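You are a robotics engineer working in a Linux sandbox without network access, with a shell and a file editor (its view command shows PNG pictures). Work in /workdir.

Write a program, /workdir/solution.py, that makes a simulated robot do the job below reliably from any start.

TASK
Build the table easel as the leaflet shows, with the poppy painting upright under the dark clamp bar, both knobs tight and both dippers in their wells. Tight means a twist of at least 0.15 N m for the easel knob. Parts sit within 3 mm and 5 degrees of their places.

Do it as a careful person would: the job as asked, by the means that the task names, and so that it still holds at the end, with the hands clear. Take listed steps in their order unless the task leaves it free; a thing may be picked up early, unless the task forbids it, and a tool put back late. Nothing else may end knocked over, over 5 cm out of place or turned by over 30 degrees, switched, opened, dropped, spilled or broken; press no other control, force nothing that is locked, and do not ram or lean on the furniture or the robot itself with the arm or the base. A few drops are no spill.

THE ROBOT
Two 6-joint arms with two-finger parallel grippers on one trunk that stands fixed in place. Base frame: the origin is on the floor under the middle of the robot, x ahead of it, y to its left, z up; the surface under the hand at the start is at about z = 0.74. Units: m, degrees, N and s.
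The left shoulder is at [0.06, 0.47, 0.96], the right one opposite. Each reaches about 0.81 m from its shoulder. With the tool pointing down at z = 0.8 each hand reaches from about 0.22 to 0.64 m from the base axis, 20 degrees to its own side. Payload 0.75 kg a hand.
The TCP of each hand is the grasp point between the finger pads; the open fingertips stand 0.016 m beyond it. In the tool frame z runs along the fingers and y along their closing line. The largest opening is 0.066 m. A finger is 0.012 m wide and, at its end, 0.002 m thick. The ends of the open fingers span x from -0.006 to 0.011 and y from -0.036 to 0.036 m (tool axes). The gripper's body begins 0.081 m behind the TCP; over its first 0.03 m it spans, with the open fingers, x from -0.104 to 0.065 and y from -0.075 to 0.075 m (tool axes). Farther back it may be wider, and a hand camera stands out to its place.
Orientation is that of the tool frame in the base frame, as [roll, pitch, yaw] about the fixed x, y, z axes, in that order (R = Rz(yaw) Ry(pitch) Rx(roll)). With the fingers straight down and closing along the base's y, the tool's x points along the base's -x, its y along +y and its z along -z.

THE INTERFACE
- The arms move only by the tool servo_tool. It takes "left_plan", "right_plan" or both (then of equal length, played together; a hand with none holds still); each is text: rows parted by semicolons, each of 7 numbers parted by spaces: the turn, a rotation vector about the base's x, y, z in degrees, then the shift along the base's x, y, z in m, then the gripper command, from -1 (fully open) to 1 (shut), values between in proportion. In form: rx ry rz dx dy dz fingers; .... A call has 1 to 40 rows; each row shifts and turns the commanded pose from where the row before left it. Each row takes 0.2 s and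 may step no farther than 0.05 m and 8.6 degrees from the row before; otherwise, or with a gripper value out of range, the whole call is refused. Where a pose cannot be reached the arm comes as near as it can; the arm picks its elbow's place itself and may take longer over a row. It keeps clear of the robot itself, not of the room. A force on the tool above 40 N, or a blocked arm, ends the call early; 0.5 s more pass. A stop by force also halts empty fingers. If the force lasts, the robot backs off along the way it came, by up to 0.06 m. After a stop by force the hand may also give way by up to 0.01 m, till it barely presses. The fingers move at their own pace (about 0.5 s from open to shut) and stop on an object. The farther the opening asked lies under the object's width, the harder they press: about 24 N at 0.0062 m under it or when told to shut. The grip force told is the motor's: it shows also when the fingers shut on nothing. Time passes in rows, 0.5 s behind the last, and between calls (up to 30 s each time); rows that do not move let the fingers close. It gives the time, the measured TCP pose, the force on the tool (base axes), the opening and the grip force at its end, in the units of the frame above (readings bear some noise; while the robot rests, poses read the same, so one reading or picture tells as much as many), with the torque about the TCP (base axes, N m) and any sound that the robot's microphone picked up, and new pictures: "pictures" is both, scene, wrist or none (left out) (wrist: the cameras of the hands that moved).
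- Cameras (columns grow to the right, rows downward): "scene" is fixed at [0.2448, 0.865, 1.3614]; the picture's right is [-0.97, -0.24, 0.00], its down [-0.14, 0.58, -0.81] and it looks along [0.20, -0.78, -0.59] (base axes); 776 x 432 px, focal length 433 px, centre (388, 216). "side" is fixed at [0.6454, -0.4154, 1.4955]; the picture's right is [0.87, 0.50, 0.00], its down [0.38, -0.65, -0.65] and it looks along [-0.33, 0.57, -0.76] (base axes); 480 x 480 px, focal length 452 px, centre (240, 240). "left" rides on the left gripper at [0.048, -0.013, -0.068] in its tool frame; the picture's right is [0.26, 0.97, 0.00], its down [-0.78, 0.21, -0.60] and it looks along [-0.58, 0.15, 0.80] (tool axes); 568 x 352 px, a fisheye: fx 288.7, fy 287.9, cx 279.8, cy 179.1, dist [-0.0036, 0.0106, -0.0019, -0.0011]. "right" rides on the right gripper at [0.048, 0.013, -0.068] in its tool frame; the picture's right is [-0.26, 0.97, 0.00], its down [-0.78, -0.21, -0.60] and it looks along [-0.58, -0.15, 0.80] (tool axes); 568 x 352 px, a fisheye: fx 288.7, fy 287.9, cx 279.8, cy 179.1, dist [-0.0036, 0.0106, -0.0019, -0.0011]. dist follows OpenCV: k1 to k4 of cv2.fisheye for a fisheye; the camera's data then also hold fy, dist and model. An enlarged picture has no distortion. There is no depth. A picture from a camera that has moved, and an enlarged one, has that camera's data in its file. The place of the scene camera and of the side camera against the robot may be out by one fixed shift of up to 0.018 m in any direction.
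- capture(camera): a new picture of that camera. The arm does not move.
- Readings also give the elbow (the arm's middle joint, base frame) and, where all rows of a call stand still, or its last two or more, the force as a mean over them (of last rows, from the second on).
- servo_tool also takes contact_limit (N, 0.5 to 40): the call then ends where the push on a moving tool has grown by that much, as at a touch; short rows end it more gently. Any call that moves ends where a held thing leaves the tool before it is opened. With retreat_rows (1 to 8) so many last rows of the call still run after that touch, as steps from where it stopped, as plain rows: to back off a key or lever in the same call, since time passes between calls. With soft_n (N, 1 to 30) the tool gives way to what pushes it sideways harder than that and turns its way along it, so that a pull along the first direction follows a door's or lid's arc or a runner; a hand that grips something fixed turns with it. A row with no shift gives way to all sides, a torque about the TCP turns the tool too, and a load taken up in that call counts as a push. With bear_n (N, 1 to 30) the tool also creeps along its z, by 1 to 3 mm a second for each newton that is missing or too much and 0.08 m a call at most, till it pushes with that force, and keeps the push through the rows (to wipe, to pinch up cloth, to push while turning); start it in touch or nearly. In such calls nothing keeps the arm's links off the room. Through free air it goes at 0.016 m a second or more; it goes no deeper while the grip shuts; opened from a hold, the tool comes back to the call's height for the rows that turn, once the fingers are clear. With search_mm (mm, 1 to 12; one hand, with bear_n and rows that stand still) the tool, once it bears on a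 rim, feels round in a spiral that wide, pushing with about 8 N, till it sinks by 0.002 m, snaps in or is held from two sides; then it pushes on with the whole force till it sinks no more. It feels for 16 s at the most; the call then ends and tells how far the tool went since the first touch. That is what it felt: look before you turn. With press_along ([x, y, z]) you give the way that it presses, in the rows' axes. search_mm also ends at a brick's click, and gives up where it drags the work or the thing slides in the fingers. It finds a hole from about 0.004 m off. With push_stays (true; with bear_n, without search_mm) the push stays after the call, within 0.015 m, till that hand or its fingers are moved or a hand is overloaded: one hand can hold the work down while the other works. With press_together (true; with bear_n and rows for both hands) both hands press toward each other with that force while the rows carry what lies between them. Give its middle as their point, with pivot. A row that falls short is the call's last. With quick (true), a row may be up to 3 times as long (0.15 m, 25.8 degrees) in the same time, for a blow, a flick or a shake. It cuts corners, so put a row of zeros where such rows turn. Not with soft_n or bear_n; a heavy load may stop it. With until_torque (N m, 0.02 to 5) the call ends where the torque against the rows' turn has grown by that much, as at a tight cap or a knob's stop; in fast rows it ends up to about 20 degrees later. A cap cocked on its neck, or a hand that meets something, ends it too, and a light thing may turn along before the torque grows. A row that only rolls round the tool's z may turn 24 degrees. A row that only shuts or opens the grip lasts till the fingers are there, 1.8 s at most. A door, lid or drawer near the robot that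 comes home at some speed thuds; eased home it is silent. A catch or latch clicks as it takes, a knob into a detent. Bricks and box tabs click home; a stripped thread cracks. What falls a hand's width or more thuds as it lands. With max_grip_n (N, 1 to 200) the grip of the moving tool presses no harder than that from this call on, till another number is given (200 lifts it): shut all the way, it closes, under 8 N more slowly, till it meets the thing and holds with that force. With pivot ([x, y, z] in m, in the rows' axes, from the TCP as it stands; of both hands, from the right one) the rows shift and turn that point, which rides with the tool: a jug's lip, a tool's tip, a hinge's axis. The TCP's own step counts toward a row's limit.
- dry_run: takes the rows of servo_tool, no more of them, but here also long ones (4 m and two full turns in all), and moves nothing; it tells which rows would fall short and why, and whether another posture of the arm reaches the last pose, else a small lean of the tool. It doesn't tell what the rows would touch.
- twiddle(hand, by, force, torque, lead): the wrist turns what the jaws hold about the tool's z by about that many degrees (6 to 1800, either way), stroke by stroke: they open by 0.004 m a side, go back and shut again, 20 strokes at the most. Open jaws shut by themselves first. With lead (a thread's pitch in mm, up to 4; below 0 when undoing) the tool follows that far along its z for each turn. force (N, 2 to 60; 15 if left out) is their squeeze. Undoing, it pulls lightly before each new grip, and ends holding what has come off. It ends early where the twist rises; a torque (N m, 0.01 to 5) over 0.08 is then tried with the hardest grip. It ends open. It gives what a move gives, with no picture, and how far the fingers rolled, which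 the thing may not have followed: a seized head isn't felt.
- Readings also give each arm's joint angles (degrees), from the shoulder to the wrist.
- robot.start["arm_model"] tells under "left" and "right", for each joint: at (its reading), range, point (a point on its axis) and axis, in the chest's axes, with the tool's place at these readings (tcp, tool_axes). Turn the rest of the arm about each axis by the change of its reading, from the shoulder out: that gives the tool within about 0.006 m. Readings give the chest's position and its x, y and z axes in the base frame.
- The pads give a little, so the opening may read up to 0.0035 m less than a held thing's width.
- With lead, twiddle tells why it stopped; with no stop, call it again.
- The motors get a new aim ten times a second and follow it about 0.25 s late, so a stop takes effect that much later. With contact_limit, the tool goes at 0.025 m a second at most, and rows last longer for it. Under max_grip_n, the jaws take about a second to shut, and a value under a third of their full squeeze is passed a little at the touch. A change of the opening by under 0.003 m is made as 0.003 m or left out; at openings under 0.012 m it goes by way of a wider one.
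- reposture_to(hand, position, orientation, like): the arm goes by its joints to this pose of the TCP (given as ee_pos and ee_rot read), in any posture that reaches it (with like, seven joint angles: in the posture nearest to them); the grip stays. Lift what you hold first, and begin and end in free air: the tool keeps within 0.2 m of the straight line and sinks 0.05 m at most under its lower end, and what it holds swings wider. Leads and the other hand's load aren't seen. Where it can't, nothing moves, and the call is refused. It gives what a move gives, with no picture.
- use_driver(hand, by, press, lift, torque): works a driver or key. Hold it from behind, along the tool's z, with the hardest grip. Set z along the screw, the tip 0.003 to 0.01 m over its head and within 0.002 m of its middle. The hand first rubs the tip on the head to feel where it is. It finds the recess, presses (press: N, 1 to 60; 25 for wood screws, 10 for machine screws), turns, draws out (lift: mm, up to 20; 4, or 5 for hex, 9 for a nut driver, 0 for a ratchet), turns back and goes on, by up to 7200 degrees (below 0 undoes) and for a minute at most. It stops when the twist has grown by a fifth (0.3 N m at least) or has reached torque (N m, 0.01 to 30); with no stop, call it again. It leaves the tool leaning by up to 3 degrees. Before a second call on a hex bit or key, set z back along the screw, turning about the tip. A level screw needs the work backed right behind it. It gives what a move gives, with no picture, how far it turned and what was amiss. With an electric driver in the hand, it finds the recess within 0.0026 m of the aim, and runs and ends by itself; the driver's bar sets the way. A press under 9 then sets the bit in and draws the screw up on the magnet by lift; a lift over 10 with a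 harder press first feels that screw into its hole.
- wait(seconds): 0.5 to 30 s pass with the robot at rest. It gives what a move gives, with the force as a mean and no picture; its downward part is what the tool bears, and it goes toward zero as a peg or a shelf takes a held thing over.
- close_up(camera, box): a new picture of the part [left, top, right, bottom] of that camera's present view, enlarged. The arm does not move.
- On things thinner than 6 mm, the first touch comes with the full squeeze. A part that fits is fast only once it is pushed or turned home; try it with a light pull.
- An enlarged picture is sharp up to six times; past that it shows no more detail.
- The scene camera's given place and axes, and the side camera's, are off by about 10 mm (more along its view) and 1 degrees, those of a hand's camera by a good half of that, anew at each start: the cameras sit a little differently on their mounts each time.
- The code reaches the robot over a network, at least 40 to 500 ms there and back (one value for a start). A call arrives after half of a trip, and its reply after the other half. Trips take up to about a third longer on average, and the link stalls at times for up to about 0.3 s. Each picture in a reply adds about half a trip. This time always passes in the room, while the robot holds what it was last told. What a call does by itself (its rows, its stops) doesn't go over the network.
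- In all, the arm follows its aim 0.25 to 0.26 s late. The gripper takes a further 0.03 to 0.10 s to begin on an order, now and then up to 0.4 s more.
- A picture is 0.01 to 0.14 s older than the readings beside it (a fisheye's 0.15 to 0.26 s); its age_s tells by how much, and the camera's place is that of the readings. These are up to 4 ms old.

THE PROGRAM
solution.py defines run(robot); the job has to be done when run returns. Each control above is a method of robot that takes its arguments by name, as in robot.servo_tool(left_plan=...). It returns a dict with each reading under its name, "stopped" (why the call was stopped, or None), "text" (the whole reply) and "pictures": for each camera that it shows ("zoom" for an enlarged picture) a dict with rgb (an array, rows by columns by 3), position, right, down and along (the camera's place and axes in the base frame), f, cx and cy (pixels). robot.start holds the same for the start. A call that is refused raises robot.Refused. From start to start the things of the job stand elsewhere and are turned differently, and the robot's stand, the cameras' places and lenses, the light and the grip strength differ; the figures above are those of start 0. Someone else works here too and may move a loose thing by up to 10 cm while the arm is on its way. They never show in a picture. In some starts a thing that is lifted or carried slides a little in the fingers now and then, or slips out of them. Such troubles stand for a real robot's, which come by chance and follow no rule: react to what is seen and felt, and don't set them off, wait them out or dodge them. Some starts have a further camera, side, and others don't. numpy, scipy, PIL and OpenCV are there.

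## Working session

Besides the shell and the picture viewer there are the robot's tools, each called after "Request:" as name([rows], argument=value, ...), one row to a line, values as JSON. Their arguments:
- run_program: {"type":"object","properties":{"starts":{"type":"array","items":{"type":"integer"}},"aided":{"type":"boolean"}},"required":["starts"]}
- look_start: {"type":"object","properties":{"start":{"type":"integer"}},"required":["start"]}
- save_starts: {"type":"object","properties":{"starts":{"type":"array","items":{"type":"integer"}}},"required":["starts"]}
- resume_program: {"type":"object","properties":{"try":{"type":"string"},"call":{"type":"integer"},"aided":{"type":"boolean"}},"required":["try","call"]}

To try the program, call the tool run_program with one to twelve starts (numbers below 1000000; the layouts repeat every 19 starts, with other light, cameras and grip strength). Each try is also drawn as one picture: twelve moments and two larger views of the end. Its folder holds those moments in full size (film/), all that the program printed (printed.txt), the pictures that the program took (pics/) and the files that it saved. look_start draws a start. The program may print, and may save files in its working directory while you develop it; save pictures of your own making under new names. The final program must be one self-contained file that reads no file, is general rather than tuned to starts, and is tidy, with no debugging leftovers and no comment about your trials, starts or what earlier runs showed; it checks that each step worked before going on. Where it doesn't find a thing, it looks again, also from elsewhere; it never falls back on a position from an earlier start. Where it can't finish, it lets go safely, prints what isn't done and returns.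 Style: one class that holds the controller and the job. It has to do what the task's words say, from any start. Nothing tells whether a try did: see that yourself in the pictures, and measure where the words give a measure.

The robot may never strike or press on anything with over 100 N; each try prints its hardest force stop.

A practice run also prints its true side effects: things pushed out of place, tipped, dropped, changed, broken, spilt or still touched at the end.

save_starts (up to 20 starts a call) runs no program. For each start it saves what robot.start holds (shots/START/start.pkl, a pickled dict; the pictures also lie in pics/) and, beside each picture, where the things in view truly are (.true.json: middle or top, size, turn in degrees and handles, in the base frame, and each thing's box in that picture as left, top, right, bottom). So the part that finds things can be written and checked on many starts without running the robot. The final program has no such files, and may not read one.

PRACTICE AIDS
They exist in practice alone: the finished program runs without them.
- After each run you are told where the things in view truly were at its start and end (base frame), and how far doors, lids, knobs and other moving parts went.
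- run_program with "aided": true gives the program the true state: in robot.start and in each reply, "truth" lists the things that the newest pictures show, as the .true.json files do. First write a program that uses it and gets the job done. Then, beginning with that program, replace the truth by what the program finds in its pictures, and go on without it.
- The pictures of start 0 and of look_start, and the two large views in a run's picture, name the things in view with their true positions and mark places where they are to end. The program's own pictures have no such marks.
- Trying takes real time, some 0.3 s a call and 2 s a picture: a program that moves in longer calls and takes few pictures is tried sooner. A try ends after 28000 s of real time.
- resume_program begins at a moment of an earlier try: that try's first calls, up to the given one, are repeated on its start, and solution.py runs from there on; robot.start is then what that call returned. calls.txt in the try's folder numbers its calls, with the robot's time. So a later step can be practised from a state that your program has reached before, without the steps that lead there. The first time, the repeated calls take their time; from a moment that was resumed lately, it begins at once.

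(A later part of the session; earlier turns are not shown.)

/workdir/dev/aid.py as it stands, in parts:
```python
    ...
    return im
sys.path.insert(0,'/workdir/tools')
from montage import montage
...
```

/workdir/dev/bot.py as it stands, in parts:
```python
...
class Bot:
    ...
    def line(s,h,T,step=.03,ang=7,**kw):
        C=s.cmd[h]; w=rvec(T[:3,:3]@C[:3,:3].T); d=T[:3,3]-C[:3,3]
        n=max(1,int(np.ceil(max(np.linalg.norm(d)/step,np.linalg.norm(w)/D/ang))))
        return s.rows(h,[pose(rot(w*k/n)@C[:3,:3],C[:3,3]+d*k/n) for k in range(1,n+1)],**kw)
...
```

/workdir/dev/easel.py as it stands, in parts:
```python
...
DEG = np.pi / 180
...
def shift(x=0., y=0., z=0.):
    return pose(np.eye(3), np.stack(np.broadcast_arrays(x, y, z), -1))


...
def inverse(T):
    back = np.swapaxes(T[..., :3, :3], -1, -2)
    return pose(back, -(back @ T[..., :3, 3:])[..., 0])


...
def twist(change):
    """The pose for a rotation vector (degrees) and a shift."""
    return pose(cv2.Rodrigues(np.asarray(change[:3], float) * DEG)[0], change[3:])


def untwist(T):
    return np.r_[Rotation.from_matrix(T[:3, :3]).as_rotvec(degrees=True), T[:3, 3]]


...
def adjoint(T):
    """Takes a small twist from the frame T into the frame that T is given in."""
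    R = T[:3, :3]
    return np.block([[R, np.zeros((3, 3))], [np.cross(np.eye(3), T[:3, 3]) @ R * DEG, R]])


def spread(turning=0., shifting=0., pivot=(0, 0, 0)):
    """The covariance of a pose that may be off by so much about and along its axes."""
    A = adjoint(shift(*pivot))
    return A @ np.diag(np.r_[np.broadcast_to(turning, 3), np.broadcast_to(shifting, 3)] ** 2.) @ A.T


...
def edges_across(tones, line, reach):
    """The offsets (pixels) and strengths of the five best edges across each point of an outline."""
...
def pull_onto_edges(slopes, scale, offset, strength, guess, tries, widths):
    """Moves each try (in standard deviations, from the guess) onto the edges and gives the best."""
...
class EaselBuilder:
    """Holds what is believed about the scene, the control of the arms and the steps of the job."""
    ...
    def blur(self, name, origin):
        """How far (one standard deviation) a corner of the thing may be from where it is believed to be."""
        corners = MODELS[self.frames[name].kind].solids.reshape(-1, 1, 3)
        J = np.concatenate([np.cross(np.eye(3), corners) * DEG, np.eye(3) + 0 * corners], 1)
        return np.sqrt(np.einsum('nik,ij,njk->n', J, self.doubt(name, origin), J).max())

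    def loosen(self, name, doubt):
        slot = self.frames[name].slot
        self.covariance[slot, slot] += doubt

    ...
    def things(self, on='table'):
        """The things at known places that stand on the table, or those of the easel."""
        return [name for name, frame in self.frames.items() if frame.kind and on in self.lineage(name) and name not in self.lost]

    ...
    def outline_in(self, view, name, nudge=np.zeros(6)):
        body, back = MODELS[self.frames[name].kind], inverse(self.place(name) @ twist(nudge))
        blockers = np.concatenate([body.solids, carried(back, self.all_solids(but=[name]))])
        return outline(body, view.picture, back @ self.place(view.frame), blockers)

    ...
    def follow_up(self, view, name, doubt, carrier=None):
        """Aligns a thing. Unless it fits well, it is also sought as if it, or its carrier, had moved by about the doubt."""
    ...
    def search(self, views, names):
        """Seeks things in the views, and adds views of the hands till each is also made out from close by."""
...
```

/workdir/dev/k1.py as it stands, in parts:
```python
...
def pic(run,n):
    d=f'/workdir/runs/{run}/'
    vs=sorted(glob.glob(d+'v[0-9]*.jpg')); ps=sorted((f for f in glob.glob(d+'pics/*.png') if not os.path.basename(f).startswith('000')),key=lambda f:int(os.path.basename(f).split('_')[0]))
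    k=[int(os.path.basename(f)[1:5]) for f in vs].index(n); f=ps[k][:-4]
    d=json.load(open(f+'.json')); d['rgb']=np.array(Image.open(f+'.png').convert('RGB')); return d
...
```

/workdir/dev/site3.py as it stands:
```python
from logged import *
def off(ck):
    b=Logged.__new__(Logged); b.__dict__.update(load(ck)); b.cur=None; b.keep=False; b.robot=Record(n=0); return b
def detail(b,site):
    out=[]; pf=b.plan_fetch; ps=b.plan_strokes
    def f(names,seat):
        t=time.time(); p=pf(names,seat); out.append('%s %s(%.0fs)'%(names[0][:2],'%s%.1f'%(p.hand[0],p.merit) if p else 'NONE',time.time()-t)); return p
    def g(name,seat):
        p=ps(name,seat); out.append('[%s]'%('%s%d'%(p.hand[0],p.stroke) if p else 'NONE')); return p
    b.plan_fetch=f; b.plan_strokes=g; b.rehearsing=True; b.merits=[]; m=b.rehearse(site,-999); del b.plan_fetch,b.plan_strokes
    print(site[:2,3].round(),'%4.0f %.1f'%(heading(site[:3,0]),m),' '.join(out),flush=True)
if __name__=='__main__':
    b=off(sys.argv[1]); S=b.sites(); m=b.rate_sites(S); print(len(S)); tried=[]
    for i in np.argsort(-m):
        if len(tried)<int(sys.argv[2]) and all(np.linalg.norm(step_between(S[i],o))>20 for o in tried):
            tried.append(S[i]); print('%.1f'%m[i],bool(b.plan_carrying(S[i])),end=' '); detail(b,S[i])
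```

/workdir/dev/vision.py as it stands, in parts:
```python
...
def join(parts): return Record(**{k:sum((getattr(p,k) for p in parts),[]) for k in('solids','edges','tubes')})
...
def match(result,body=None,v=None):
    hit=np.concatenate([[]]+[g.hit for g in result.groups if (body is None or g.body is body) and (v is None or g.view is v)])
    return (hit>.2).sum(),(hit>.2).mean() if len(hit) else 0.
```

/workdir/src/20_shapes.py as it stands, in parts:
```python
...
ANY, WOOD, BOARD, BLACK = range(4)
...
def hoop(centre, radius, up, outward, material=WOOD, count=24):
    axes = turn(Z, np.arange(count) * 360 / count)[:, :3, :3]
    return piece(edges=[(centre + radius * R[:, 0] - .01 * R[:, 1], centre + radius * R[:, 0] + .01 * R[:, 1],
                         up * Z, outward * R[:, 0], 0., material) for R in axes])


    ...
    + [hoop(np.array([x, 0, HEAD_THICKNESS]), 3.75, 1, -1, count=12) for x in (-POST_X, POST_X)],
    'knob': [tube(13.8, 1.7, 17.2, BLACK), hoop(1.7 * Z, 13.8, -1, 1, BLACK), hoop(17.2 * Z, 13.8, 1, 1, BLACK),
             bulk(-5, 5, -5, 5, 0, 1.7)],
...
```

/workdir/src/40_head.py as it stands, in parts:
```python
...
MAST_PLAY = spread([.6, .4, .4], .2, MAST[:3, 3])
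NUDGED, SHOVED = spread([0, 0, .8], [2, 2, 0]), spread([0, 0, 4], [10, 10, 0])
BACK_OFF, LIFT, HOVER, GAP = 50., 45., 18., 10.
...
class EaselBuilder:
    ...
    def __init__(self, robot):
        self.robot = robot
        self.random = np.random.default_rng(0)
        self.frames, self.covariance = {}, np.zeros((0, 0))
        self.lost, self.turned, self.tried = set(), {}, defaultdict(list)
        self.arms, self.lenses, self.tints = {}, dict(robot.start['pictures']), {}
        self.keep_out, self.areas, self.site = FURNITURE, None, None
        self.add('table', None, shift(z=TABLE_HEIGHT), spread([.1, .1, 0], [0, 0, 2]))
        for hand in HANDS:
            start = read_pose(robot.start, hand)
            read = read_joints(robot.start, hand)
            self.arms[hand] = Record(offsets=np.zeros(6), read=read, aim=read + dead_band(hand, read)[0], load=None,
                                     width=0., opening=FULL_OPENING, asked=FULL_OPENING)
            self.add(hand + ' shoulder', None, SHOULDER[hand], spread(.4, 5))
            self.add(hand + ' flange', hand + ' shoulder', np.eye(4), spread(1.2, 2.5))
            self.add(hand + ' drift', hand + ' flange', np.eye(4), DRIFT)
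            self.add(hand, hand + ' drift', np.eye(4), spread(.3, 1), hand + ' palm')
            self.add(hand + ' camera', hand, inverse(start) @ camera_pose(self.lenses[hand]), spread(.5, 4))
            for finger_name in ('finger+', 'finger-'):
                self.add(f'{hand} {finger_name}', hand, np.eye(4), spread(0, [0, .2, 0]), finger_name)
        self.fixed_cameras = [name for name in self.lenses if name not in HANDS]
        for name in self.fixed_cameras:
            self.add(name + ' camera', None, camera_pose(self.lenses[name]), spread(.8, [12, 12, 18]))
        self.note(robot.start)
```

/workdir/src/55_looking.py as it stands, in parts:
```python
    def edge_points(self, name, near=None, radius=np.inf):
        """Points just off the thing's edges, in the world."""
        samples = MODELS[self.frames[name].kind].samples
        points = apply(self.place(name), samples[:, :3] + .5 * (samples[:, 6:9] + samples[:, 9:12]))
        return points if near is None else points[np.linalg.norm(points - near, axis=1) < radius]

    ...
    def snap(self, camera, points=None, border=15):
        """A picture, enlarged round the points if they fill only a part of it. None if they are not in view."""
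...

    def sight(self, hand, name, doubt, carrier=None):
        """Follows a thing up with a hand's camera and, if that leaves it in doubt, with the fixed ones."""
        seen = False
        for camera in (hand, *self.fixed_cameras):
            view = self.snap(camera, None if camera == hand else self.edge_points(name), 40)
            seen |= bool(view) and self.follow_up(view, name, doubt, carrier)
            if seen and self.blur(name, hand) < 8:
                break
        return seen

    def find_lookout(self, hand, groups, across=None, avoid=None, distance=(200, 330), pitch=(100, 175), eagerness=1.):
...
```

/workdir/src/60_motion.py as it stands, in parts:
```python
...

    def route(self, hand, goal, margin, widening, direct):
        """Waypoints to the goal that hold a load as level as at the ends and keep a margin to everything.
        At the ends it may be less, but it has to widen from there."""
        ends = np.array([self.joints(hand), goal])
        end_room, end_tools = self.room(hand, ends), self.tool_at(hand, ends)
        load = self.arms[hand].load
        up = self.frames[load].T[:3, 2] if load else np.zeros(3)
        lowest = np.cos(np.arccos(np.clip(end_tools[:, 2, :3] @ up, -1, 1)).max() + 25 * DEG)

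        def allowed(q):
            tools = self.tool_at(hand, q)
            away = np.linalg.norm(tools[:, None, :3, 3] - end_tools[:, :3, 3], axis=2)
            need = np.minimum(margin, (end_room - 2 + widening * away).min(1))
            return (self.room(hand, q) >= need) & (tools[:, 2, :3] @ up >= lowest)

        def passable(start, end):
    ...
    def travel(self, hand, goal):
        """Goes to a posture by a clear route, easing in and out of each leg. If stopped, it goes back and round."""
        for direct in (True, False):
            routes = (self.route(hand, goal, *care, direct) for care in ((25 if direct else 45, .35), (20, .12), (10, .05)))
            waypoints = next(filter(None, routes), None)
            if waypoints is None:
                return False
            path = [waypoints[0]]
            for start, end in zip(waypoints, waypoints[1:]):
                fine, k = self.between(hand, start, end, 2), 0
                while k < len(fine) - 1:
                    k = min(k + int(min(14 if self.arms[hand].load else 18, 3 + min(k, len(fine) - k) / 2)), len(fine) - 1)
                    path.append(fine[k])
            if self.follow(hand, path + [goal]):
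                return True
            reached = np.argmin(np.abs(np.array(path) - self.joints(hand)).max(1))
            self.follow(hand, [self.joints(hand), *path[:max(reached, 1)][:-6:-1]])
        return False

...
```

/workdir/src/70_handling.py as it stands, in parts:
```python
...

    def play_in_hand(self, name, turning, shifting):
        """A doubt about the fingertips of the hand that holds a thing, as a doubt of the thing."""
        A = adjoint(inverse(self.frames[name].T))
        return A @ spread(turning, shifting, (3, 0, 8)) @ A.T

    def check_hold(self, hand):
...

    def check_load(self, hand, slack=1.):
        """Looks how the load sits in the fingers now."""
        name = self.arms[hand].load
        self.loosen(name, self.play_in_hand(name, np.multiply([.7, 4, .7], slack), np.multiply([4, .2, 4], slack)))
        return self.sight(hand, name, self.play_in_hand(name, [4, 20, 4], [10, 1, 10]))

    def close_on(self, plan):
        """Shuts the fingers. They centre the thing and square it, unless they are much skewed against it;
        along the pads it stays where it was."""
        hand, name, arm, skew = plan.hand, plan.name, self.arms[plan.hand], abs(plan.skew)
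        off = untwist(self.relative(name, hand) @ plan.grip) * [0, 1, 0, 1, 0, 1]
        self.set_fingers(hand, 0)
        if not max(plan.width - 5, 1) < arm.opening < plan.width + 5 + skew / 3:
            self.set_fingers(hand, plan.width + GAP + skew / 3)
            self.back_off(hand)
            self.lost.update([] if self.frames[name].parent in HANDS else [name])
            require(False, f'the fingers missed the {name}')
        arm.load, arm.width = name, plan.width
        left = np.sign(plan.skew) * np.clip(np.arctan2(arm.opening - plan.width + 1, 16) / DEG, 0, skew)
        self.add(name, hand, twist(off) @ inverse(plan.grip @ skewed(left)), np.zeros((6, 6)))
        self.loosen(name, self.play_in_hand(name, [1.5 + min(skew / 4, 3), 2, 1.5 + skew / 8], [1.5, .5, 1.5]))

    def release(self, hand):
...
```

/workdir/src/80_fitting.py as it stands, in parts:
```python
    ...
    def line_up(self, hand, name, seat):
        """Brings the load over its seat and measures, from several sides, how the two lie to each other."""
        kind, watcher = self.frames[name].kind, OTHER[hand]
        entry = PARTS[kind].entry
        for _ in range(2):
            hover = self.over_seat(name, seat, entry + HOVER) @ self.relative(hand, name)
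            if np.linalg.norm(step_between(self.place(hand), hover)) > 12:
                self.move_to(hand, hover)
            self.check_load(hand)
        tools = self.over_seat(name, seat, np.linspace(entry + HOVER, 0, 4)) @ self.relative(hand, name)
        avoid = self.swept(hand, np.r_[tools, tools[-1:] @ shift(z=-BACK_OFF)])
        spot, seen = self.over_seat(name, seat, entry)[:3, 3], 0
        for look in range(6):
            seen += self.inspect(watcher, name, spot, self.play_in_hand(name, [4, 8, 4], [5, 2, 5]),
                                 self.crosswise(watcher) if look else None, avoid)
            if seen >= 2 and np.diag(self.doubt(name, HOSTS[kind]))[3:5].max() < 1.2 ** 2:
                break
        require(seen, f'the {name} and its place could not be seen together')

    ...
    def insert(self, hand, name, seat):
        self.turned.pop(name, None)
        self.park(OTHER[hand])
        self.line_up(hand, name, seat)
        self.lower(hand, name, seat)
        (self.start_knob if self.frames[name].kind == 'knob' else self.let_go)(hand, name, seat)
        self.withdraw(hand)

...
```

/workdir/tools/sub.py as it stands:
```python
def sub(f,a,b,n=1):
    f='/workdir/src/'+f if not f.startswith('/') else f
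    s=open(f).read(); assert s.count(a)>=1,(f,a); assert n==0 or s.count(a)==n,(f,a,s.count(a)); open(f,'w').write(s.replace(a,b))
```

```bash
cd /workdir; awk '/STEP 8/,0' runs/027_start8/printed.txt | grep -v '^$' | cut -c1-170 | head -50; awk '/STEP 9/,/STEP 10/' runs/027_start9/printed.txt | grep -v '^$' | grep -vE 'load|inspect|slid' | cut -c1-170 | head -50
```

```text
[249] STEP 8 fitting the ledge
[249] pick ledge right skew 0 merit 1.00 [-0. -7. 17.] [-0.34 -0.   -0.94]
[261]   closed [ 0.11  0.23 -0.15 -0.54 -0.35 -1.44] 45.4
[264]   load True [-0.5 -0.3 -0.2  0.2 -0.1 -1.8] blur 2.1 45.4
[264] handover right [110.  -7.  11.] [-0.77  0.   -0.64]
[267]   load True [-0.6 -0.4 -0.3  0.4 -0.1 -1.8] blur 2.0 45.4
[279]   closed [-0.15  0.04  0.12  1.76  0.14 -1.45] 45.1
[284]   load True [-0.   0.2 -0.   1.9  0.1 -0.9] blur 3.2 45.1
[284]       no travel left [  76.   24.   86.  -26.   24. -145.] [21. 23. 74. 49. 97. 61.] [30. 24.]
Setback: the left arm found no clear way
[297] search []
[297] searched; lost set()
[297]       no travel left [  76.   23.   86.  -26.   24. -146.] [21. 23. 74. 49. 97. 62.] [30. 24.]
Setback: the left arm found no clear way
[310] search []
[310] searched; lost set()
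[310]       no travel left [  76.   23.   86.  -26.   24. -145.] [21. 23. 74. 49. 97. 62.] [30. 24.]
Setback: the left arm found no clear way
[323] search []
[323] searched; lost set()
[323]       no travel left [  76.   23.   86.  -26.   24. -146.] [21. 23. 74. 49. 97. 62.] [30. 24.]
Setback: the left arm found no clear way
== s8 call 323 t=604 cpu=190
NOT DONE fitting the ledge
Setback: there is no free place for the ledge
Setback: there is no free place for the ledge
[342] STEP 9 fitting the painting
[342] pick painting right skew 0 merit 1.37 [105.  -0. 117.] [-0.87  0.   -0.5 ]
[351]   closed [ 0.03  0.06 -0.2  -0.72 -0.06 -0.25] 3.0
[354] handover right [  3.  -0. 146.] [ 0.  0. -1.]
[367]   closed [-0.07 -0.13 -0.   -0.45 -0.1  -0.81] 3.0
[408]   lowered [-0.1 -0.3  0.3 -0.3 -0.7 28.3] [0.5, -0.5, -3.3]
Setback: the painting caught on its way down
[422] search []
[422] searched; lost set()
[451]   lowered [-0.5 -1.  -0.1  5.  -3.1 -0.2] [3.9, 0.9, 13.2]
[470]   seated False [-0.9 -0.   0.1  3.  -0.8  0.3]
[470] refit painting
[489]   closed [-0.27  0.16  0.07 -0.2   0.29 -0.28] 3.0
Setback: the painting did not sit right
[502] search []
[502] searched; lost set()
[532]   lowered [-0.3 -0.1 -0.   0.1 -0.9 28.5] [-0.8, -1.2, -4.8]
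Setback: the painting caught on its way down
[544] search []
[544] searched; lost set()
[573]   lowered [-0.2 -0.6 -0.4  2.6 -1.3 -0.3] [0.7, 0.4, 12.9]
[581]   seated True [-0.3 -0.1  0.   1.4  0.3  0.4]
== s9 call 581 t=940 cpu=243
[581] STEP 10 fitting the clamp bar
```

```bash
cd /workdir; awk '/STEP 14/,/STEP 15/' runs/027_start1/printed.txt | grep -v '^$' | cut -c1-170 | head -70; grep -B3 -A3 '!! call 308' runs/027_start2/printed.txt | cut -c1-220; grep -B4 -A3 '!! call 97' runs/027_start15/printed.txt | cut -c1-220
```

```text
[888] STEP 14 fitting the dipper
[888] pick dipper 1 right skew 0 merit 1.80 [ 3. -2. 37.] [-0.66  0.38 -0.64]
[899]   closed [-0.02  0.06  0.28 -0.04  0.48 -0.63] 41.0
[902]   load True [ 0.2 -3.7 -0.2 -0.8  0.1 -1.9] blur 1.0 41.0
[905]   load True [ 0.1 -2.9 -0.1 -0.6  0.2 -2.5] blur 1.3 41.0
[907]   load True [ 0.  -2.5 -0.  -0.7  0.2 -2.6] blur 1.3 41.0
[910]   inspect True [1.43 0.56 4.44 0.84 2.11 2.45]
[913]   inspect False [1.43 0.56 4.44 0.84 2.1  2.44]
[916]   inspect True [0.45 0.37 4.44 0.38 0.45 0.58]
[920]   load True [ 0.1 -0.1 -0.  -1.3  0.1 -1.1] blur 1.9 41.0
[929]   lowered [ 0.1  0.1  0.1 -0.3  1.8 18.9] [2.8, 4.5, -3.5]
Setback: the dipper 1 could not be lined up
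[944] search []
[944] searched; lost set()
[946]   load True [ 0.  -2.4  0.  -0.7  0.1 -2.6] blur 1.9 41.0
[948]   load True [ 0.1  1.4 -0.  -1.5  0.1  0. ] blur 2.0 41.0
[951]   inspect False [0.7  1.16 4.55 0.91 0.61 0.55]
[955]   inspect True [0.46 0.63 4.55 0.43 0.31 0.51]
[958]   inspect True [0.4  0.46 4.55 0.3  0.27 0.48]
[961]   load True [ 0.2  1.7 -0.2 -1.5  0.2 -0. ] blur 1.9 41.0
[967]       slid 9 [-0.  -0.5 -0.   0.6  0.9  1.7] [-9.1, -9.0, 5.1]
[968]       slid -1 [ 0.4 -0.9 -0.4  3.7  1.8 11.5] [-10.0, -9.0, 10.4]
[970]   load False [ 0.2  1.7 -0.2 -1.5  0.2 -0. ] blur 3.6 40.8
[971]       slid 5 [-0.1 -0.9 -0.2  3.6  1.2  5. ] [-1.7, -0.8, 8.3]
[972]       slid 1 [ 0.3 -0.9  0.1  3.5  1.2  8.9] [-0.3, -0.3, 9.3]
[973]       slid -3 [ 0.3 -1.2 -0.2  4.   1.8 12.2] [-7.8, -7.5, 10.9]
[974]       slid 30 [-0.2  0.2 -0.1  0.2  0.  -7.6] [7.7, 8.3, -5.5]
[974]   lowered [-0.2  0.2 -0.1  0.2  0.  22.4] [7.7, 8.3, -5.5]
Setback: the dipper 1 caught on its way down
[989] search []
[989] searched; lost set()
[992]   load True [-0.   3.4  0.1 -1.3  0.1 -3.3] blur 1.9 40.5
[994]   load True [ 0.  -0.6  0.1 -0.5  0.2 -4.3] blur 2.1 40.5
[997]   inspect True [0.58 0.47 6.13 0.81 1.18 0.98]
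[1000]   inspect False [0.58 0.47 6.13 0.81 1.18 0.98]
[1003]   inspect True [0.36 0.34 6.13 0.47 0.48 0.49]
[1006]   load True [ 0.5  4.4 -0.4 -1.6  0.5 -0.6] blur 2.3 40.5
[1008]       slid 9 [-0.   0.   0.1  0.6 -1.   0.3] [-7.7, -6.6, 5.1]
[1009]       slid -1 [-0.  -0.1  0.  -0.   0.5  0.9] [-2.8, -2.4, 4.0]
[1011]   load True [ 0.5  5.1 -0.4 -0.3  0.4 -2.7] blur 2.7 40.5
[1012]       slid -3 [-0.2 -0.   0.   1.1 -0.4  3. ] [-12.5, -12.9, 9.0]
[1013]       slid -6 [ 0.2 -0.5  0.   1.9 -0.2  5.8] [-0.4, -3.5, 8.7]
[1013]   lowered [ 0.2 -0.5  0.   1.9 -0.2 -0.2] [-0.4, -3.5, 8.7]
[1020]   inspect True [0.44 0.37 0.5  0.36 0.36 0.44]
[1020]   seated True [ 0.3 -0.1  0.   0.2 -0.2 -1. ]
== s14 call 1020 t=2097 cpu=182
[1020] STEP 15 fitting the dipper
[304]   closed [18.08 -0.31  0.12 -1.11  3.3  -0.22] 6.7
[307]   load True [ 7.2 -8.4  0.7 -0.2  1.5 -1.9] blur 5.2 4.1
[307] handover right [  2.  -0. 146.] [ 0.17  0.   -0.98]
  !! call 308 servo_tool stopped in row 8 (right hand): the force on the tool passed its limit at 40 N (the readings are from after the stop); the commanded pose is now the measured one []
[314]   load True [ -0.7 -12.4   0.   -9.3   0.1   2.8] blur 2.4 3.0
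[327]   closed [-0.12 -0.18 -0.3   0.61 -0.02 -0.52] 3.0
[334]   load True [ 0.3 -0.1  0.1  0.9 -0.1 -0.3] blur 1.7 3.0
[78] pick base right skew 0 merit 1.23 [ -1. -75.  22.] [ 0.5   0.   -0.87]
[93]   closed [-0.19 -0.25  0.08 -1.81 -0.1  -2.57] 60.8
[96]   load True [-0.1 -2.2  0.3 -1.6 -0.1 -2.6] blur 1.9 60.8
[96] set down [442.   5. 740.] 75
  !! call 97 servo_tool stopped in row 5 (right hand): the force on the tool passed its limit at 40 N (the readings are from after the stop); the commanded pose is now the measured one []
[101]   load True [-1.  -9.   0.5 -0.1 -0.3 -3.2] blur 1.9 60.8
== s5 call 108 t=263 cpu=156
[108] STEP 6 fitting the post
```

```bash
cd /workdir; for k in 9 11 1 3 7; do echo "-- $k"; awk '/STEP 9/,/STEP 10/' runs/027_start$k/printed.txt | grep -E 'slid|seated' | sed -E 's/ +/ /g' | cut -c1-100 | head -19; done
```

```text
-- 9
[399] slid 7 [-0.4 -0.3 -0.3 -0.2 -3.5 2.5] [0.7, -1.8, 2.2]
[400] slid -1 [-1. -0.6 -0.2 1.2 -5.2 8.2] [1.3, -0.5, 13.7]
[405] slid 1 [-0.7 -0.5 -0.5 0.8 -3.8 6.5] [-2.8, 3.5, 1.9]
[406] slid -1 [-1.1 -0.8 -0.4 1.9 -5.1 8.6] [3.4, -0.8, 12.4]
[407] slid -5 [-1.4 -1. -0.3 2.8 -5.8 11.9] [-1.1, 3.1, 12.5]
[408] slid 28 [-0.1 -0.3 0.3 -0.3 -0.7 0.3] [0.5, -0.5, -3.3]
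[446] slid 7 [-0.1 -0.5 0.2 2.1 -0.5 3.1] [1.5, -0.5, 2.0]
[447] slid -1 [-0.3 -0.4 -0.2 1.3 -1.5 2.8] [0.6, 0.2, 2.8]
[450] slid -3 [-0.2 -0.5 -0.2 2.7 -1.4 4. ] [3.1, -0.2, 5.6]
[451] slid -6 [-0.5 -1. -0.1 5. -3.1 5.8] [3.9, 0.9, 13.2]
[470] seated False [-0.9 -0. 0.1 3. -0.8 0.3]
[490] slid 28 [ 0.5 0.3 0.3 0.8 2.3 -4.9] [0.3, -0.6, -4.4]
[525] slid 7 [-0.5 -0.2 0.1 1.2 -1.8 5.1] [0.8, -0.4, 1.7]
[526] slid -1 [-0.8 -0.8 -0. 3.7 -2.8 9. ] [1.9, -0.5, 6.6]
[529] slid 2 [-0.5 -0.8 0.2 3.9 -1.9 6. ] [3.0, -0.5, 7.9]
[530] slid -1 [-0.9 -1. -0.1 4.3 -4.6 8.7] [-0.5, -0.2, 9.5]
[531] slid -5 [-1.2 -1.2 -0.1 5.1 -6.2 11.8] [1.1, 0.1, 11.0]
[532] slid 28 [-0.3 -0.1 -0. 0.1 -0.9 0.5] [-0.8, -1.2, -4.8]
[566] slid 7 [ 0.3 -0.1 -0. 0.4 1.4 0.2] [1.3, -0.1, 2.5]
-- 11
[280] slid 7 [ 0. 0.1 -0.1 0.5 1. -0.5] [0.6, 1.6, 2.7]
[281] slid -1 [ 0. 0.2 -0.1 -1.8 0.7 1.9] [1.1, -0.6, 4.3]
[286] slid -3 [ 0.2 0.4 -0.4 -3.5 1.9 4.5] [0.6, 0.5, 6.2]
[287] slid -6 [ 0.2 1. -0.5 -5.4 3.2 8.4] [1.0, -0.2, 11.2]
[288] slid -9 [ 0.2 1.3 -0.5 -6.8 2.9 11.8] [5.0, 2.9, 12.5]
[307] seated False [-0.3 0.1 0. -4.7 1. 0.5]
[324] slid 28 [-0. 0.2 -0.4 -0.3 -0.9 -3.9] [-6.0, 6.8, -3.0]
[360] slid 7 [ 0. 0.1 0.1 -0.8 0. 2.3] [1.0, -0.2, 2.6]
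[361] slid -1 [ 0. -0.2 0. 1.3 0.4 1.5] [5.8, -3.6, 10.0]
[368] slid -0 [-0.1 -0.6 -0.1 3. -3.7 5.2] [4.5, -5.7, 3.7]
[369] slid -4 [ 0.4 -0.8 0.1 3.7 -0.7 8.7] [2.9, -0.7, 11.8]
[370] slid -7 [ 0.8 -1.2 0.2 4.8 1.7 11.7] [1.2, -2.8, 18.2]
[383] seated True [-0.2 -0. -0.1 0.6 0.8 0.5]
-- 1
[329] slid 7 [-0.1 -0.2 -0. 1.4 0.1 0. ] [1.5, -0.3, 2.8]
[330] slid -1 [-0.3 -0.2 -0. 1.7 -0.7 1. ] [1.0, -0.7, 4.0]
[335] slid -3 [-0.5 -0.3 -0.1 2.5 -2.3 2.7] [1.1, -1.5, 8.8]
[336] slid -6 [-0.9 -0.5 -0.3 2.8 -4.5 5.8] [-0.3, 0.6, 13.8]
[355] seated False [ 4.4 -1.4 -2.3 3.1 5.8 4.2]
[366] slid 28 [ 0.4 0.1 0. -0.2 1.5 -3.1] [5.1, -6.3, 0.9]
[410] slid 7 [-0.1 -0.1 0. 0.3 0.2 -0.1] [1.2, -0.9, 2.8]
[411] slid -1 [-0.4 -0.1 -0.1 -0.1 -0.9 2.3] [0.2, -0.1, 5.7]
[416] slid -3 [-0.4 -0.1 0. 0.2 -1. 2.9] [-3.7, 4.4, 2.5]
[417] slid -6 [-0.9 -0.3 -0.1 1. -4.1 5.8] [-2.2, 1.6, 9.0]
[424] seated True [ 0.1 -0.1 -0.2 0.3 0. 0.9]
-- 3
[478] slid 7 [-0.2 -0.1 -0.2 -1.7 0.1 0.3] [2.4, -1.7, 2.6]
[479] slid -1 [-0.4 -0.1 -0.1 -0.7 -2.2 1.7] [-2.0, 0.8, 0.6]
[486] slid -3 [-0.7 -0.3 -0.1 0.8 -3.6 3.4] [2.7, -3.1, 11.8]
[487] slid -6 [-1. -0.3 -0.2 1.2 -4.2 6.3] [0.1, -2.0, 13.8]
[494] seated True [-0.4 -0.2 -0.1 1. -0. 0.9]
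-- 7
[447] slid 7 [-0.3 0.5 0.1 -1. -0.9 2.1] [-4.7, 1.5, 2.3]
[448] slid -1 [-0. 0.4 0.2 -1.1 -1.4 1.5] [-7.3, 3.5, 3.4]
[453] slid -3 [ 0. 0.3 0.2 -0.2 -2.7 3.7] [-2.4, 1.4, 6.7]
[454] slid -6 [-0.2 0.6 0.4 -0.8 -3.9 7.1] [-3.2, 1.9, 9.0]
[461] seated True [-0.9 -0.2 -0.1 0.9 -0.5 -0.2]
```

```bash
cd /workdir; cp -r src old/src_0500; cat > /tmp/e1.py <<'E'
import sys; sys.path.insert(0,'/workdir/tools')
from sub import sub
S='/workdir/src/'
sub(S+'60_motion.py','''    def route(self, hand, goal, margin, widening, direct):
        """Waypoints to the goal that hold a load as level as at the ends and keep a margin to everything.
        At the ends it may be less, but it has to widen from there."""''','''    def route(self, hand, goal, margin, widening, tilt, direct):
        """Waypoints to the goal that keep a margin to everything; at the ends it may be less, but it has to widen
        from there. A load leans by no more than the tilt beyond what it does at the ends."""''')
sub(S+'60_motion.py','''np.cos(np.arccos(np.clip(end_tools[:, 2, :3] @ up, -1, 1)).max() + 25 * DEG)''','''np.cos(min(np.arccos(np.clip(end_tools[:, 2, :3] @ up, -1, 1)).max() + tilt * DEG, np.pi))''')
sub(S+'60_motion.py','''            routes = (self.route(hand, goal, *care, direct) for care in ((25 if direct else 45, .35), (20, .12), (10, .05)))
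            waypoints = next(filter(None, routes), None)''','''            cares = ((25 if direct else 45, .35, 25), (20, .12, 25), (25, .2, 180), (10, .05, 180))
            waypoints = next(filter(None, (self.route(hand, goal, *care, direct) for care in cares)), None)''')
sub(S+'20_shapes.py','hoop(17.2 * Z, 13.8, 1, 1, BLACK)','hoop(17.2 * Z, 13.8, 1, 1, ANY)')
sub(S+'40_head.py','''load=None,
                                     width=0.,''','''load=None,
                                     marks=None, width=0.,''')
sub(S+'40_head.py','''NUDGED, SHOVED =''','''GRIP_POINT = (3, 0, 8)
SLIDE = spread([.7, 4, .7], [4, .2, 4], GRIP_POINT)
NUDGED, SHOVED =''')
sub(S+'70_handling.py','''    def play_in_hand(self, name, turning, shifting):
        """A doubt about the fingertips of the hand that holds a thing, as a doubt of the thing."""
        A = adjoint(inverse(self.frames[name].T))
        return A @ spread(turning, shifting, (3, 0, 8)) @ A.T
''','''    def in_hand(self, name, doubt):
        """A doubt in the frame of the hand that holds a thing, as a doubt of the thing."""
        A = adjoint(inverse(self.frames[name].T))
        return A @ doubt @ A.T
''')
sub(S+'70_handling.py','''    def check_load(self, hand, slack=1.):
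        """Looks how the load sits in the fingers now."""
        name = self.arms[hand].load
        self.loosen(name, self.play_in_hand(name, np.multiply([.7, 4, .7], slack), np.multiply([4, .2, 4], slack)))
        return self.sight(hand, name, self.play_in_hand(name, [4, 20, 4], [10, 1, 10]))
''','''    def mark_load(self, hand, view):
        """Notes where the load's edges show in the hand's own camera."""
        arm = self.arms[hand]
        line, arm.marks = self.outline_in(view, arm.load), None
        if len(line.uv):
            offset, strength = edges_across(view.tones, line, 4)
            line.uv += offset[:, :1] * line.normal
            line.slopes = line.slopes @ adjoint(inverse(self.frames[arm.load].T))
            sharp = strength[:, 0] > .4
            arm.marks = Record(**{key: value[sharp] for key, value in vars(line).items()}) if sharp.sum() > 15 else None

    def track_load(self, hand, view, slack):
        """Finds the marked edges again and moves the load with them. Tells whether they were found."""
        arm, root = self.arms[hand], np.linalg.cholesky(SLIDE)
        offset, strength = edges_across(view.tones, arm.marks, 30)
        tries = np.r_[np.zeros((1, 6)), self.random.normal(size=(40, 6))]
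        slide, rest, fits = pull_onto_edges(arm.marks.slopes @ root, arm.marks.scale, offset, strength, tries[0], tries, np.geomspace(1.2, .2, 9))
        still = (strength * np.exp(-.5 * (offset / np.maximum(.2 * arm.marks.scale, .8)[:, None]) ** 2)).max(1) > .2
        moved = fits.sum() > 1.05 * still.sum() + 2
        if (fits if moved else still).mean() < (.7 if moved else .5):
            return False
        self.loosen(arm.load, self.in_hand(arm.load, root @ rest @ root.T * (2 if moved else slack ** 2)))
        if moved:
            self.frames[arm.load].T = twist(root @ slide) @ self.frames[arm.load].T
            self.mark_load(hand, view)
        return True

    def measure_load(self, hand, view):
        name = self.arms[hand].load
        self.arms[hand].marks = None
        if self.sight(hand, name, self.in_hand(name, spread([4, 20, 4], [10, 1, 10], GRIP_POINT)), view=view):
            self.mark_load(hand, view)

    def check_load(self, hand, slack=.7):
        """Looks whether the load has slid in the fingers, and if so how far."""
        arm, view = self.arms[hand], self.snap(hand)
        if not (arm.marks and self.track_load(hand, view, slack)):
            self.loosen(arm.load, self.in_hand(arm.load, SLIDE * slack ** 2))
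            self.measure_load(hand, view)
''')
sub(S+'70_handling.py','''        self.loosen(name, self.play_in_hand(name, [1.5 + min(skew / 4, 3), 2, 1.5 + skew / 8], [1.5, .5, 1.5]))
''','''        self.loosen(name, self.in_hand(name, spread([1.5 + min(skew / 4, 3), 2, 1.5 + skew / 8], [1.5, .5, 1.5], GRIP_POINT)))
        self.measure_load(hand, self.snap(hand))
''')
sub(S+'80_fitting.py','self.play_in_hand(name, [4, 8, 4], [5, 2, 5])','self.in_hand(name, spread([4, 8, 4], [5, 2, 5], GRIP_POINT))')
sub(S+'55_looking.py','''    def sight(self, hand, name, doubt, carrier=None):
        """Follows a thing up with a hand's camera and, if that leaves it in doubt, with the fixed ones."""
        seen = False
        for camera in (hand, *self.fixed_cameras):
            view = self.snap(camera, None if camera == hand else self.edge_points(name), 40)
            seen |= bool(view) and self.follow_up(view, name, doubt, carrier)
            if seen and self.blur(name, hand) < 8:
                break
        return seen
''','''    def sight(self, hand, name, doubt, carrier=None, view=None):
        """Follows a thing up in a hand's view and, if that leaves it in doubt, with the fixed cameras."""
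        seen = self.follow_up(view or self.snap(hand), name, doubt, carrier)
        for camera in self.fixed_cameras:
            if not seen or self.blur(name, hand) > 8:
                view = self.snap(camera, self.edge_points(name), 40)
                seen |= bool(view) and self.follow_up(view, name, doubt, carrier)
        return seen
''')
E
python3 /tmp/e1.py && tools/build.sh && cd dev && cat > r1.py <<'E'
from site3 import *
for ck,h,g in(('027_start8/ck_s8','left',[21,23,74,49,97,61]),('027_start9/ck_s10','left',[61,-4,115,-69,51,-73])):
    b=off('/workdir/runs/'+ck+'.pk'); g=np.array(g,float)
    for care in((25,.35,25),(20,.12,25),(25,.2,60),(25,.2,180),(10,.05,180)):
        t=time.time(); r=b.route(h,g,*care,True); print(ck,care,r and len(r),'%.1fs'%(time.time()-t))
E
python3 r1.py
```

```text
027_start8/ck_s8 (25, 0.35, 25) None 1.7s
027_start8/ck_s8 (20, 0.12, 25) None 2.3s
027_start8/ck_s8 (25, 0.2, 60) 8 0.9s
027_start8/ck_s8 (25, 0.2, 180) 5 0.6s
027_start8/ck_s8 (10, 0.05, 180) 4 0.3s
027_start9/ck_s10 (25, 0.35, 25) None 1.7s
027_start9/ck_s10 (20, 0.12, 25) None 1.6s
027_start9/ck_s10 (25, 0.2, 60) None 1.5s
027_start9/ck_s10 (25, 0.2, 180) 4 0.5s
027_start9/ck_s10 (10, 0.05, 180) 4 0.2s
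```

```bash
cd /workdir/dev; cat > k2.py <<'E'
from k1 import *
import re
def episodes(run):
    eps=[]; cur={}; pend=None; last=None
    for l in open(f'/workdir/runs/{run}/printed.txt'):
        m=re.match(r'\[(\d+)\] pick (\D+?)( \d)? (left|right) skew (\S+) merit \S+ \[(.*?)\] \[(.*?)\]',l)
        if m: kind=m[2]; pend=(m[4],np.array(m[6].split(),float),np.array(m[7].split(),float)); continue
        m=re.match(r'\[(\d+)\] handover (left|right) \[(.*?)\] \[(.*?)\]',l)
        if m: pend=(OTHER[m[2]],np.array(m[3].split(),float),np.array(m[4].split(),float)); continue
        if 'refit' in l: pend=None; last=None
        if 'closed' in l:
            last=None
            if pend:
                P=(PARTS[kind].twins[:,None]@PARTS[kind].poses).reshape(-1,4,4); g=P[np.argmin(np.linalg.norm(P[:,:3,3]-pend[1],axis=1)+50*np.linalg.norm(P[:,:3,2]-pend[2],axis=1))]
                last=Record(kind=kind,hand=pend[0],grip=g,looks=[]); eps.append(last); pend=None
        m=re.match(r'\[(\d+)\]\s+load (\w+) \[(.*?)\] blur \S+ (\S+)',l)
        if m and last: last.looks.append((int(m[1]),np.array(m[3].split(),float),float(m[4])))
    return eps
if __name__=='__main__':
  for run in sys.argv[2:]:
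    vs={int(os.path.basename(f)[1:5]):os.path.basename(f)[6:-4] for f in glob.glob(f'/workdir/runs/{run}/v[0-9]*.jpg')}
    for e in episodes(run):
        if not re.match(sys.argv[1],e.kind) or len(e.looks)<2: continue
        b=off(f'/workdir/runs/{run}/ck_s0.pk'); h=e.hand; arm=b.arms[h]; name='X'; out=[]; b.fixed_cameras=[]
        for nm in b.things(): b.frames[nm].kind=None
        b.frames[OTHER[h]+' shoulder'].T=shift(y=5000)
        for k,(n,o,op) in enumerate(e.looks):
            n=max(i for i in vs if i<=n and vs[i]==h); b.frames[h+' finger+'].T=shift(y=op/2); b.frames[h+' finger-'].T=shift(y=-op/2)
            v=EaselBuilder.view(b,h,pic(run,n)); b.snap=lambda *a:v; tag=''
            if k==0:
                o=o if e.kind not in('knob','dipper') else 0*o
                b.add(name,h,twist(o)@inverse(e.grip),np.zeros((6,6)),e.kind); arm.load=name
                b.loosen(name,b.in_hand(name,spread([1.5,2,1.5],[1.5,.5,1.5],GRIP_POINT))); b.measure_load(h,v); tag='m%d:'%(len(arm.marks.uv) if arm.marks else 0)
            else:
                T=b.frames[name].T; ml=b.measure_load; hit=[]; b.measure_load=lambda *a:(hit.append(1),ml(*a)); EaselBuilder.check_load(b,h); del b.measure_load
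                tag='LOST:' if hit else '' 
                if b.frames[name].T is T: out.append('='); continue
            d=untwist(b.frames[name].T@e.grip); out.append(tag+'%.0f/%.1f,%.1f'%(d[1],d[3],d[5]))
        print(run[9:],e.kind,e.looks[0][0],' '.join(out),'blur %.1f'%b.blur(name,h),flush=True)
E
python3 k2.py 'knob|dipper' 027_start{0,1,2,5,7,15} 2>&1 | cut -c1-160
```

```text
0 knob 507 m39:-1/-0.0,-0.4 = blur 1.1
0 knob 529 m42:-1/0.1,-0.1 = = = = blur 1.4
0 knob 726 m41:-1/0.6,-0.7 = = = = blur 1.3
0 dipper 877 m24:1/-0.8,-1.1 = = = = blur 3.2
0 dipper 921 m24:0/-0.9,-1.1 = = = = blur 3.1
1 knob 596 m39:-1/-0.3,0.2 -1/-0.3,1.4 = = = blur 1.7
1 knob 748 m36:-0/1.2,-0.2 0/1.5,-0.5 = = = blur 1.6
1 dipper 902 m31:-2/-1.2,-2.0 -1/0.9,-0.2 = = = = = LOST:1/-0.7,-3.1 = -1/-0.5,-4.0 = LOST:-1/-0.5,-4.0 blur 4.9
1 dipper 1034 m46:-2/-1.0,1.3 = = = = = 1/-1.0,0.7 5/-1.7,-0.0 = = = blur 1.9
2 knob 549 m40:-1/-1.3,-0.2 = = = = blur 1.4
2 knob 767 m38:0/-0.5,0.2 = = = = blur 1.3
2 dipper 929 m24:-0/0.3,-2.4 = = = = blur 3.5
2 dipper 975 m24:0/-0.4,-3.3 = = = = blur 3.7
5 knob 67 m38:-0/0.5,0.3 = blur 1.0
5 knob 547 m42:-1/-1.3,-1.4 = = = = blur 1.3
5 knob 648 m42:-2/-0.1,-0.5 = = = -2/0.6,0.1 blur 1.5
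5 knob 867 m40:-1/0.1,-1.0 -3/1.9,-1.3 blur 1.3
5 knob 889 m38:2/0.6,-1.3 = blur 1.0
5 knob 906 m38:-2/-1.2,0.9 = = = = blur 1.3
5 dipper 1055 m44:-1/-0.5,-2.6 = = = = blur 1.2
5 dipper 1104 m38:0/0.5,-2.5 = = = = blur 1.2
7 knob 72 m37:-1/-0.5,1.0 = blur 1.0
7 knob 582 m43:-1/1.1,0.2 -1/0.6,0.9 = = = blur 1.6
7 knob 692 m44:-1/-0.1,0.1 = = -1/0.0,0.4 = blur 1.6
15 knob 69 m42:1/1.1,0.5 = blur 1.0
15 knob 528 m41:-2/-0.7,-0.1 = = = = blur 1.4
15 knob 707 m41:-2/0.1,0.4 = blur 1.0
15 knob 731 m38:-2/-1.2,-0.9 = blur 1.0
15 knob 753 m44:1/-0.9,-0.5 = blur 1.1
15 knob 797 m39:-1/-0.4,-0.9 = = = = blur 1.3
15 dipper 949 m27:-1/1.7,-1.3 -0/2.1,-3.0 = = = blur 1.6
15 dipper 994 m24:0/-0.5,-1.0 = = = = blur 3.9
```

```bash
cd /workdir/dev; python3 k2.py 'post|ledge|paint|clamp|head|base' 027_start{1,2,3,7,9,11} 2>&1 | cut -c1-160
```

```text
1 base 69 m62:1/0.2,-0.7 = blur 1.6
1 post 98 m16:1/-1.3,1.1 = = = = = blur 10.3
1 post 148 m17:2/-1.2,1.0 = = = = 2/-1.9,2.1 blur 11.9
1 ledge 200 m34:-0/-1.1,-0.3 = blur 2.0
1 ledge 220 m38:-0/-0.8,-0.9 = = 0/-0.8,-0.9 = = 1/-0.8,-0.8 blur 6.3
1 painting 275 m23:-7/-4.9,-1.2 LOST:-7/-4.9,-1.2 blur 13.0
1 painting 303 m0:1/4.0,0.7 LOST:1/3.9,1.0 LOST:0/3.9,1.2 LOST:0/3.9,1.2 LOST:0/3.9,1.3 blur 15.4
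1 clamp bar 439 m51:0/0.8,-0.9 2/0.9,-0.1 blur 1.4
1 clamp bar 459 m25:0/0.4,0.1 = = = = = -2/0.2,0.3 blur 9.2
1 head rail 510 m25:-0/-1.8,-0.6 0/-0.9,2.6 = = = = blur 5.9
2 base 84 m63:0/-0.1,-0.8 = blur 1.5
2 post 111 m0:-0/-0.1,-1.4 LOST:-0/-0.1,-1.4 LOST:-0/-0.1,-1.4 LOST:-0/-0.1,-1.4 LOST:-0/-0.1,-1.4 LOST:-0/-0.1,-1.4 blur 18.3
2 post 172 m0:0/0.1,0.7 LOST:0/0.1,0.7 LOST:0/0.1,0.7 LOST:0/0.1,0.7 LOST:0/0.1,0.7 LOST:0/0.1,0.7 blur 20.9
2 ledge 230 m42:0/0.5,-0.6 = blur 2.0
2 ledge 249 m37:-0/0.3,0.1 = = 0/0.2,0.4 = = = blur 5.7
2 painting 307 m16:-8/-0.2,-2.0 LOST:-8/-0.2,-2.0 blur 12.9
2 painting 334 m0:-1/1.0,-0.2 LOST:-1/0.9,-1.0 LOST:-1/0.9,-0.7 LOST:-1/0.9,-0.6 LOST:-1/1.0,-0.2 blur 10.4
2 clamp bar 422 m36:-2/-1.4,-5.3 = blur 2.1
2 clamp bar 444 m46:1/3.2,-1.6 = = = = = = blur 3.6
2 head rail 499 m29:1/-1.9,-1.0 = = = = = blur 4.2
3 base 170 m112:1/0.4,-0.7 4/-1.2,1.0 blur 2.5
3 post 212 m0:1/0.1,1.3 LOST:1/0.1,1.3 LOST:1/0.1,1.3 LOST:1/0.1,1.3 LOST:1/0.1,1.3 LOST:1/0.1,1.3 blur 18.2
3 post 269 m0:0/-0.5,-2.9 LOST:0/-0.5,-2.9 LOST:0/-0.5,-2.9 LOST:0/-0.5,-2.9 LOST:0/-0.5,-2.9 LOST:0/-0.5,-2.9 blur 18.4
3 ledge 335 m33:0/-0.7,-1.2 3/-2.1,2.4 blur 2.9
3 ledge 355 m29:5/1.3,0.7 = = = = = 3/1.1,1.1 blur 6.4
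3 painting 430 m24:2/-16.5,4.2 = blur 13.9
3 painting 452 m0:0/-1.0,-0.4 LOST:-0/-0.9,-0.6 LOST:-0/-0.9,-0.6 LOST:-0/-1.0,-0.4 LOST:-0/-0.9,-0.5 blur 13.9
3 clamp bar 511 m56:0/0.2,-0.8 3/-0.1,0.1 blur 1.5
3 clamp bar 531 m25:0/-1.1,0.3 -3/-2.7,1.4 = = = = = blur 9.2
3 head rail 585 m37:-1/1.0,-0.7 = = = = = blur 3.8
7 base 96 m76:1/-1.9,-0.5 3/-2.5,0.6 blur 2.8
7 post 123 m29:1/-2.9,-1.1 LOST:1/-2.9,-1.1 LOST:1/-2.9,-1.1 LOST:1/-2.9,-1.1 LOST:1/-2.9,-1.1 LOST:1/-2.9,-1.1 LOST:1/-2.9,-1.1 LOST:1/-2.9,-1.1 LOST:1/-13.1,1
7 post 224 m16:1/-0.4,-0.4 2/-0.7,0.3 = = = = blur 11.8
7 ledge 275 m58:0/-1.1,-0.9 -0/-1.1,-0.6 blur 2.7
7 ledge 295 m26:0/-0.8,-0.6 = = = = = = blur 16.4
7 painting 402 m17:1/-3.2,1.8 LOST:-4/-0.4,6.9 blur 10.1
7 painting 426 m0:-0/0.5,-0.5 LOST:-0/0.5,-0.7 LOST:-0/0.5,-0.6 LOST:0/0.4,-0.3 LOST:0/0.4,-0.3 blur 20.3
7 clamp bar 484 m53:0/-3.8,1.7 3/-4.3,2.5 = = = = = blur 1.8
7 head rail 536 m26:-0/0.9,-1.5 -0/3.6,-0.4 = = = = blur 7.0
9 base 111 m66:0/-0.2,0.3 = blur 1.8
9 post 138 m0:1/-1.8,-0.2 LOST:0/-1.7,0.0 LOST:-0/-1.7,-0.0 LOST:-0/-1.6,-0.1 LOST:-0/-1.6,-0.1 LOST:-0/-1.6,-0.1 blur 8.5
9 post 203 m0:1/-1.3,2.9 LOST:1/-1.3,2.9 LOST:0/-1.3,2.9 LOST:0/-1.2,2.8 LOST:0/-1.2,2.6 LOST:-0/-1.1,2.5 blur 8.6
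9 ledge 264 m39:-0/-1.4,-1.0 = blur 1.4
9 ledge 287 m19:0/-0.6,-2.5 = = = = = = blur 22.9
9 painting 354 m22:-0/-0.9,0.2 -0/-0.7,0.0 blur 7.7
9 painting 376 m18:-1/-3.4,-2.4 = = = = = = = = blur 16.3
9 clamp bar 598 m51:-1/-5.4,10.1 = blur 2.1
11 base 66 m67:-0/0.9,-1.3 = blur 1.5
11 post 92 m22:0/-1.2,0.4 = = = = = blur 6.9
11 post 138 m17:0/0.4,-1.4 = = = = = blur 9.7
11 ledge 186 m25:0/-1.2,-1.3 = blur 2.3
11 ledge 204 m33:-0/-1.3,-2.1 = = = 0/-1.4,-2.1 = 1/-1.4,-1.9 blur 7.9
11 painting 261 m20:1/0.4,-0.2 -1/0.5,-0.9 = = = blur 14.5
11 clamp bar 397 m37:0/0.6,-0.8 = = = = = = blur 1.9
11 head rail 448 m18:-0/2.1,-1.3 = = = = -1/2.6,-2.2 blur 7.3
```

```bash
cd /workdir; cat > dev/slids.py <<'E'
import re,sys,glob,numpy as np
from collections import defaultdict
out=defaultdict(list)
for f in sorted(glob.glob('/workdir/runs/%s_start*/printed.txt'%sys.argv[1])):
    first=False
    for l in open(f):
        m=re.search(r'STEP \d+ fitting the (.*)',l)
        if m: kind=m[1]
        if 'inspect' in l: first=True
        if 'refit' in l or 'seated' in l or 'lowered' in l: first=False
        m=re.search(r'slid \S+ \[(.*?)\]',l)
        if m and first: v=np.array(m[1].split(),float); out[kind].append(np.hypot(v[3],v[4])); first=False
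for k,v in out.items(): print(k,np.sort(v).round(1))
E
python3 dev/slids.py 027; ls dev tools
```

```text
post [0.1 0.3 0.4 0.4 0.4 0.5 0.5 0.6 0.7 0.7 0.8 0.9 0.9 1.1 1.1 1.1 1.4 1.4
 1.7 2.1 2.5 2.8]
ledge [0.4 0.8 1.1 1.3 1.5 1.5 1.6 1.9 2.3]
painting [0.4 0.7 0.8 0.9 1.1 1.3 1.3 1.4 1.5 1.7 2.2 2.2 3.5 4.2]
clamp bar [0.6 0.6 0.7 0.7 1.1 1.3 1.4 1.6]
head rail [0.2 0.5 0.6 0.7 0.8 0.9 1.2 1.2]
knob [0.3 0.3 0.4 0.4 0.4 0.5 0.7 0.7 0.8 0.9 1.  1.  1.1 1.4 1.4 1.5 3.4]
dipper [0.4 0.5 0.5 0.6 0.6 0.6 0.6 1.1 1.1 1.2 1.3 1.4 1.7 1.8 1.8 2.4]
dev:
__pycache__
aid.py
aided.py
bot.py
cal1.py
cal2.py
cal3.py
cal4.py
caldata.pkl
col.py
easel.py
exp.py
eyes.pkl
fr.py
fr2.py
fr3.py
fr4.py
fs1.py
fs2.py
geo.py
geo2.pkl
geo2.py
geo3.pkl
geo3.py
k1.py
k2.py
kin.py
lab.py
lay.py
layouts.py
loads.py
logged.py
marks.py
mounts.pkl
r1.py
reach.py
shapefit.py
shapes.py
shapes_p.py
site1.py
site2.py
site3.py
slids.py
sv.py
sv2.py
t1.py
t2.py
t3.py
t4.py
tv.py
vision.py
why1.py
why2.py

tools:
__pycache__
brief.sh
build.sh
montage.py
sub.py
```

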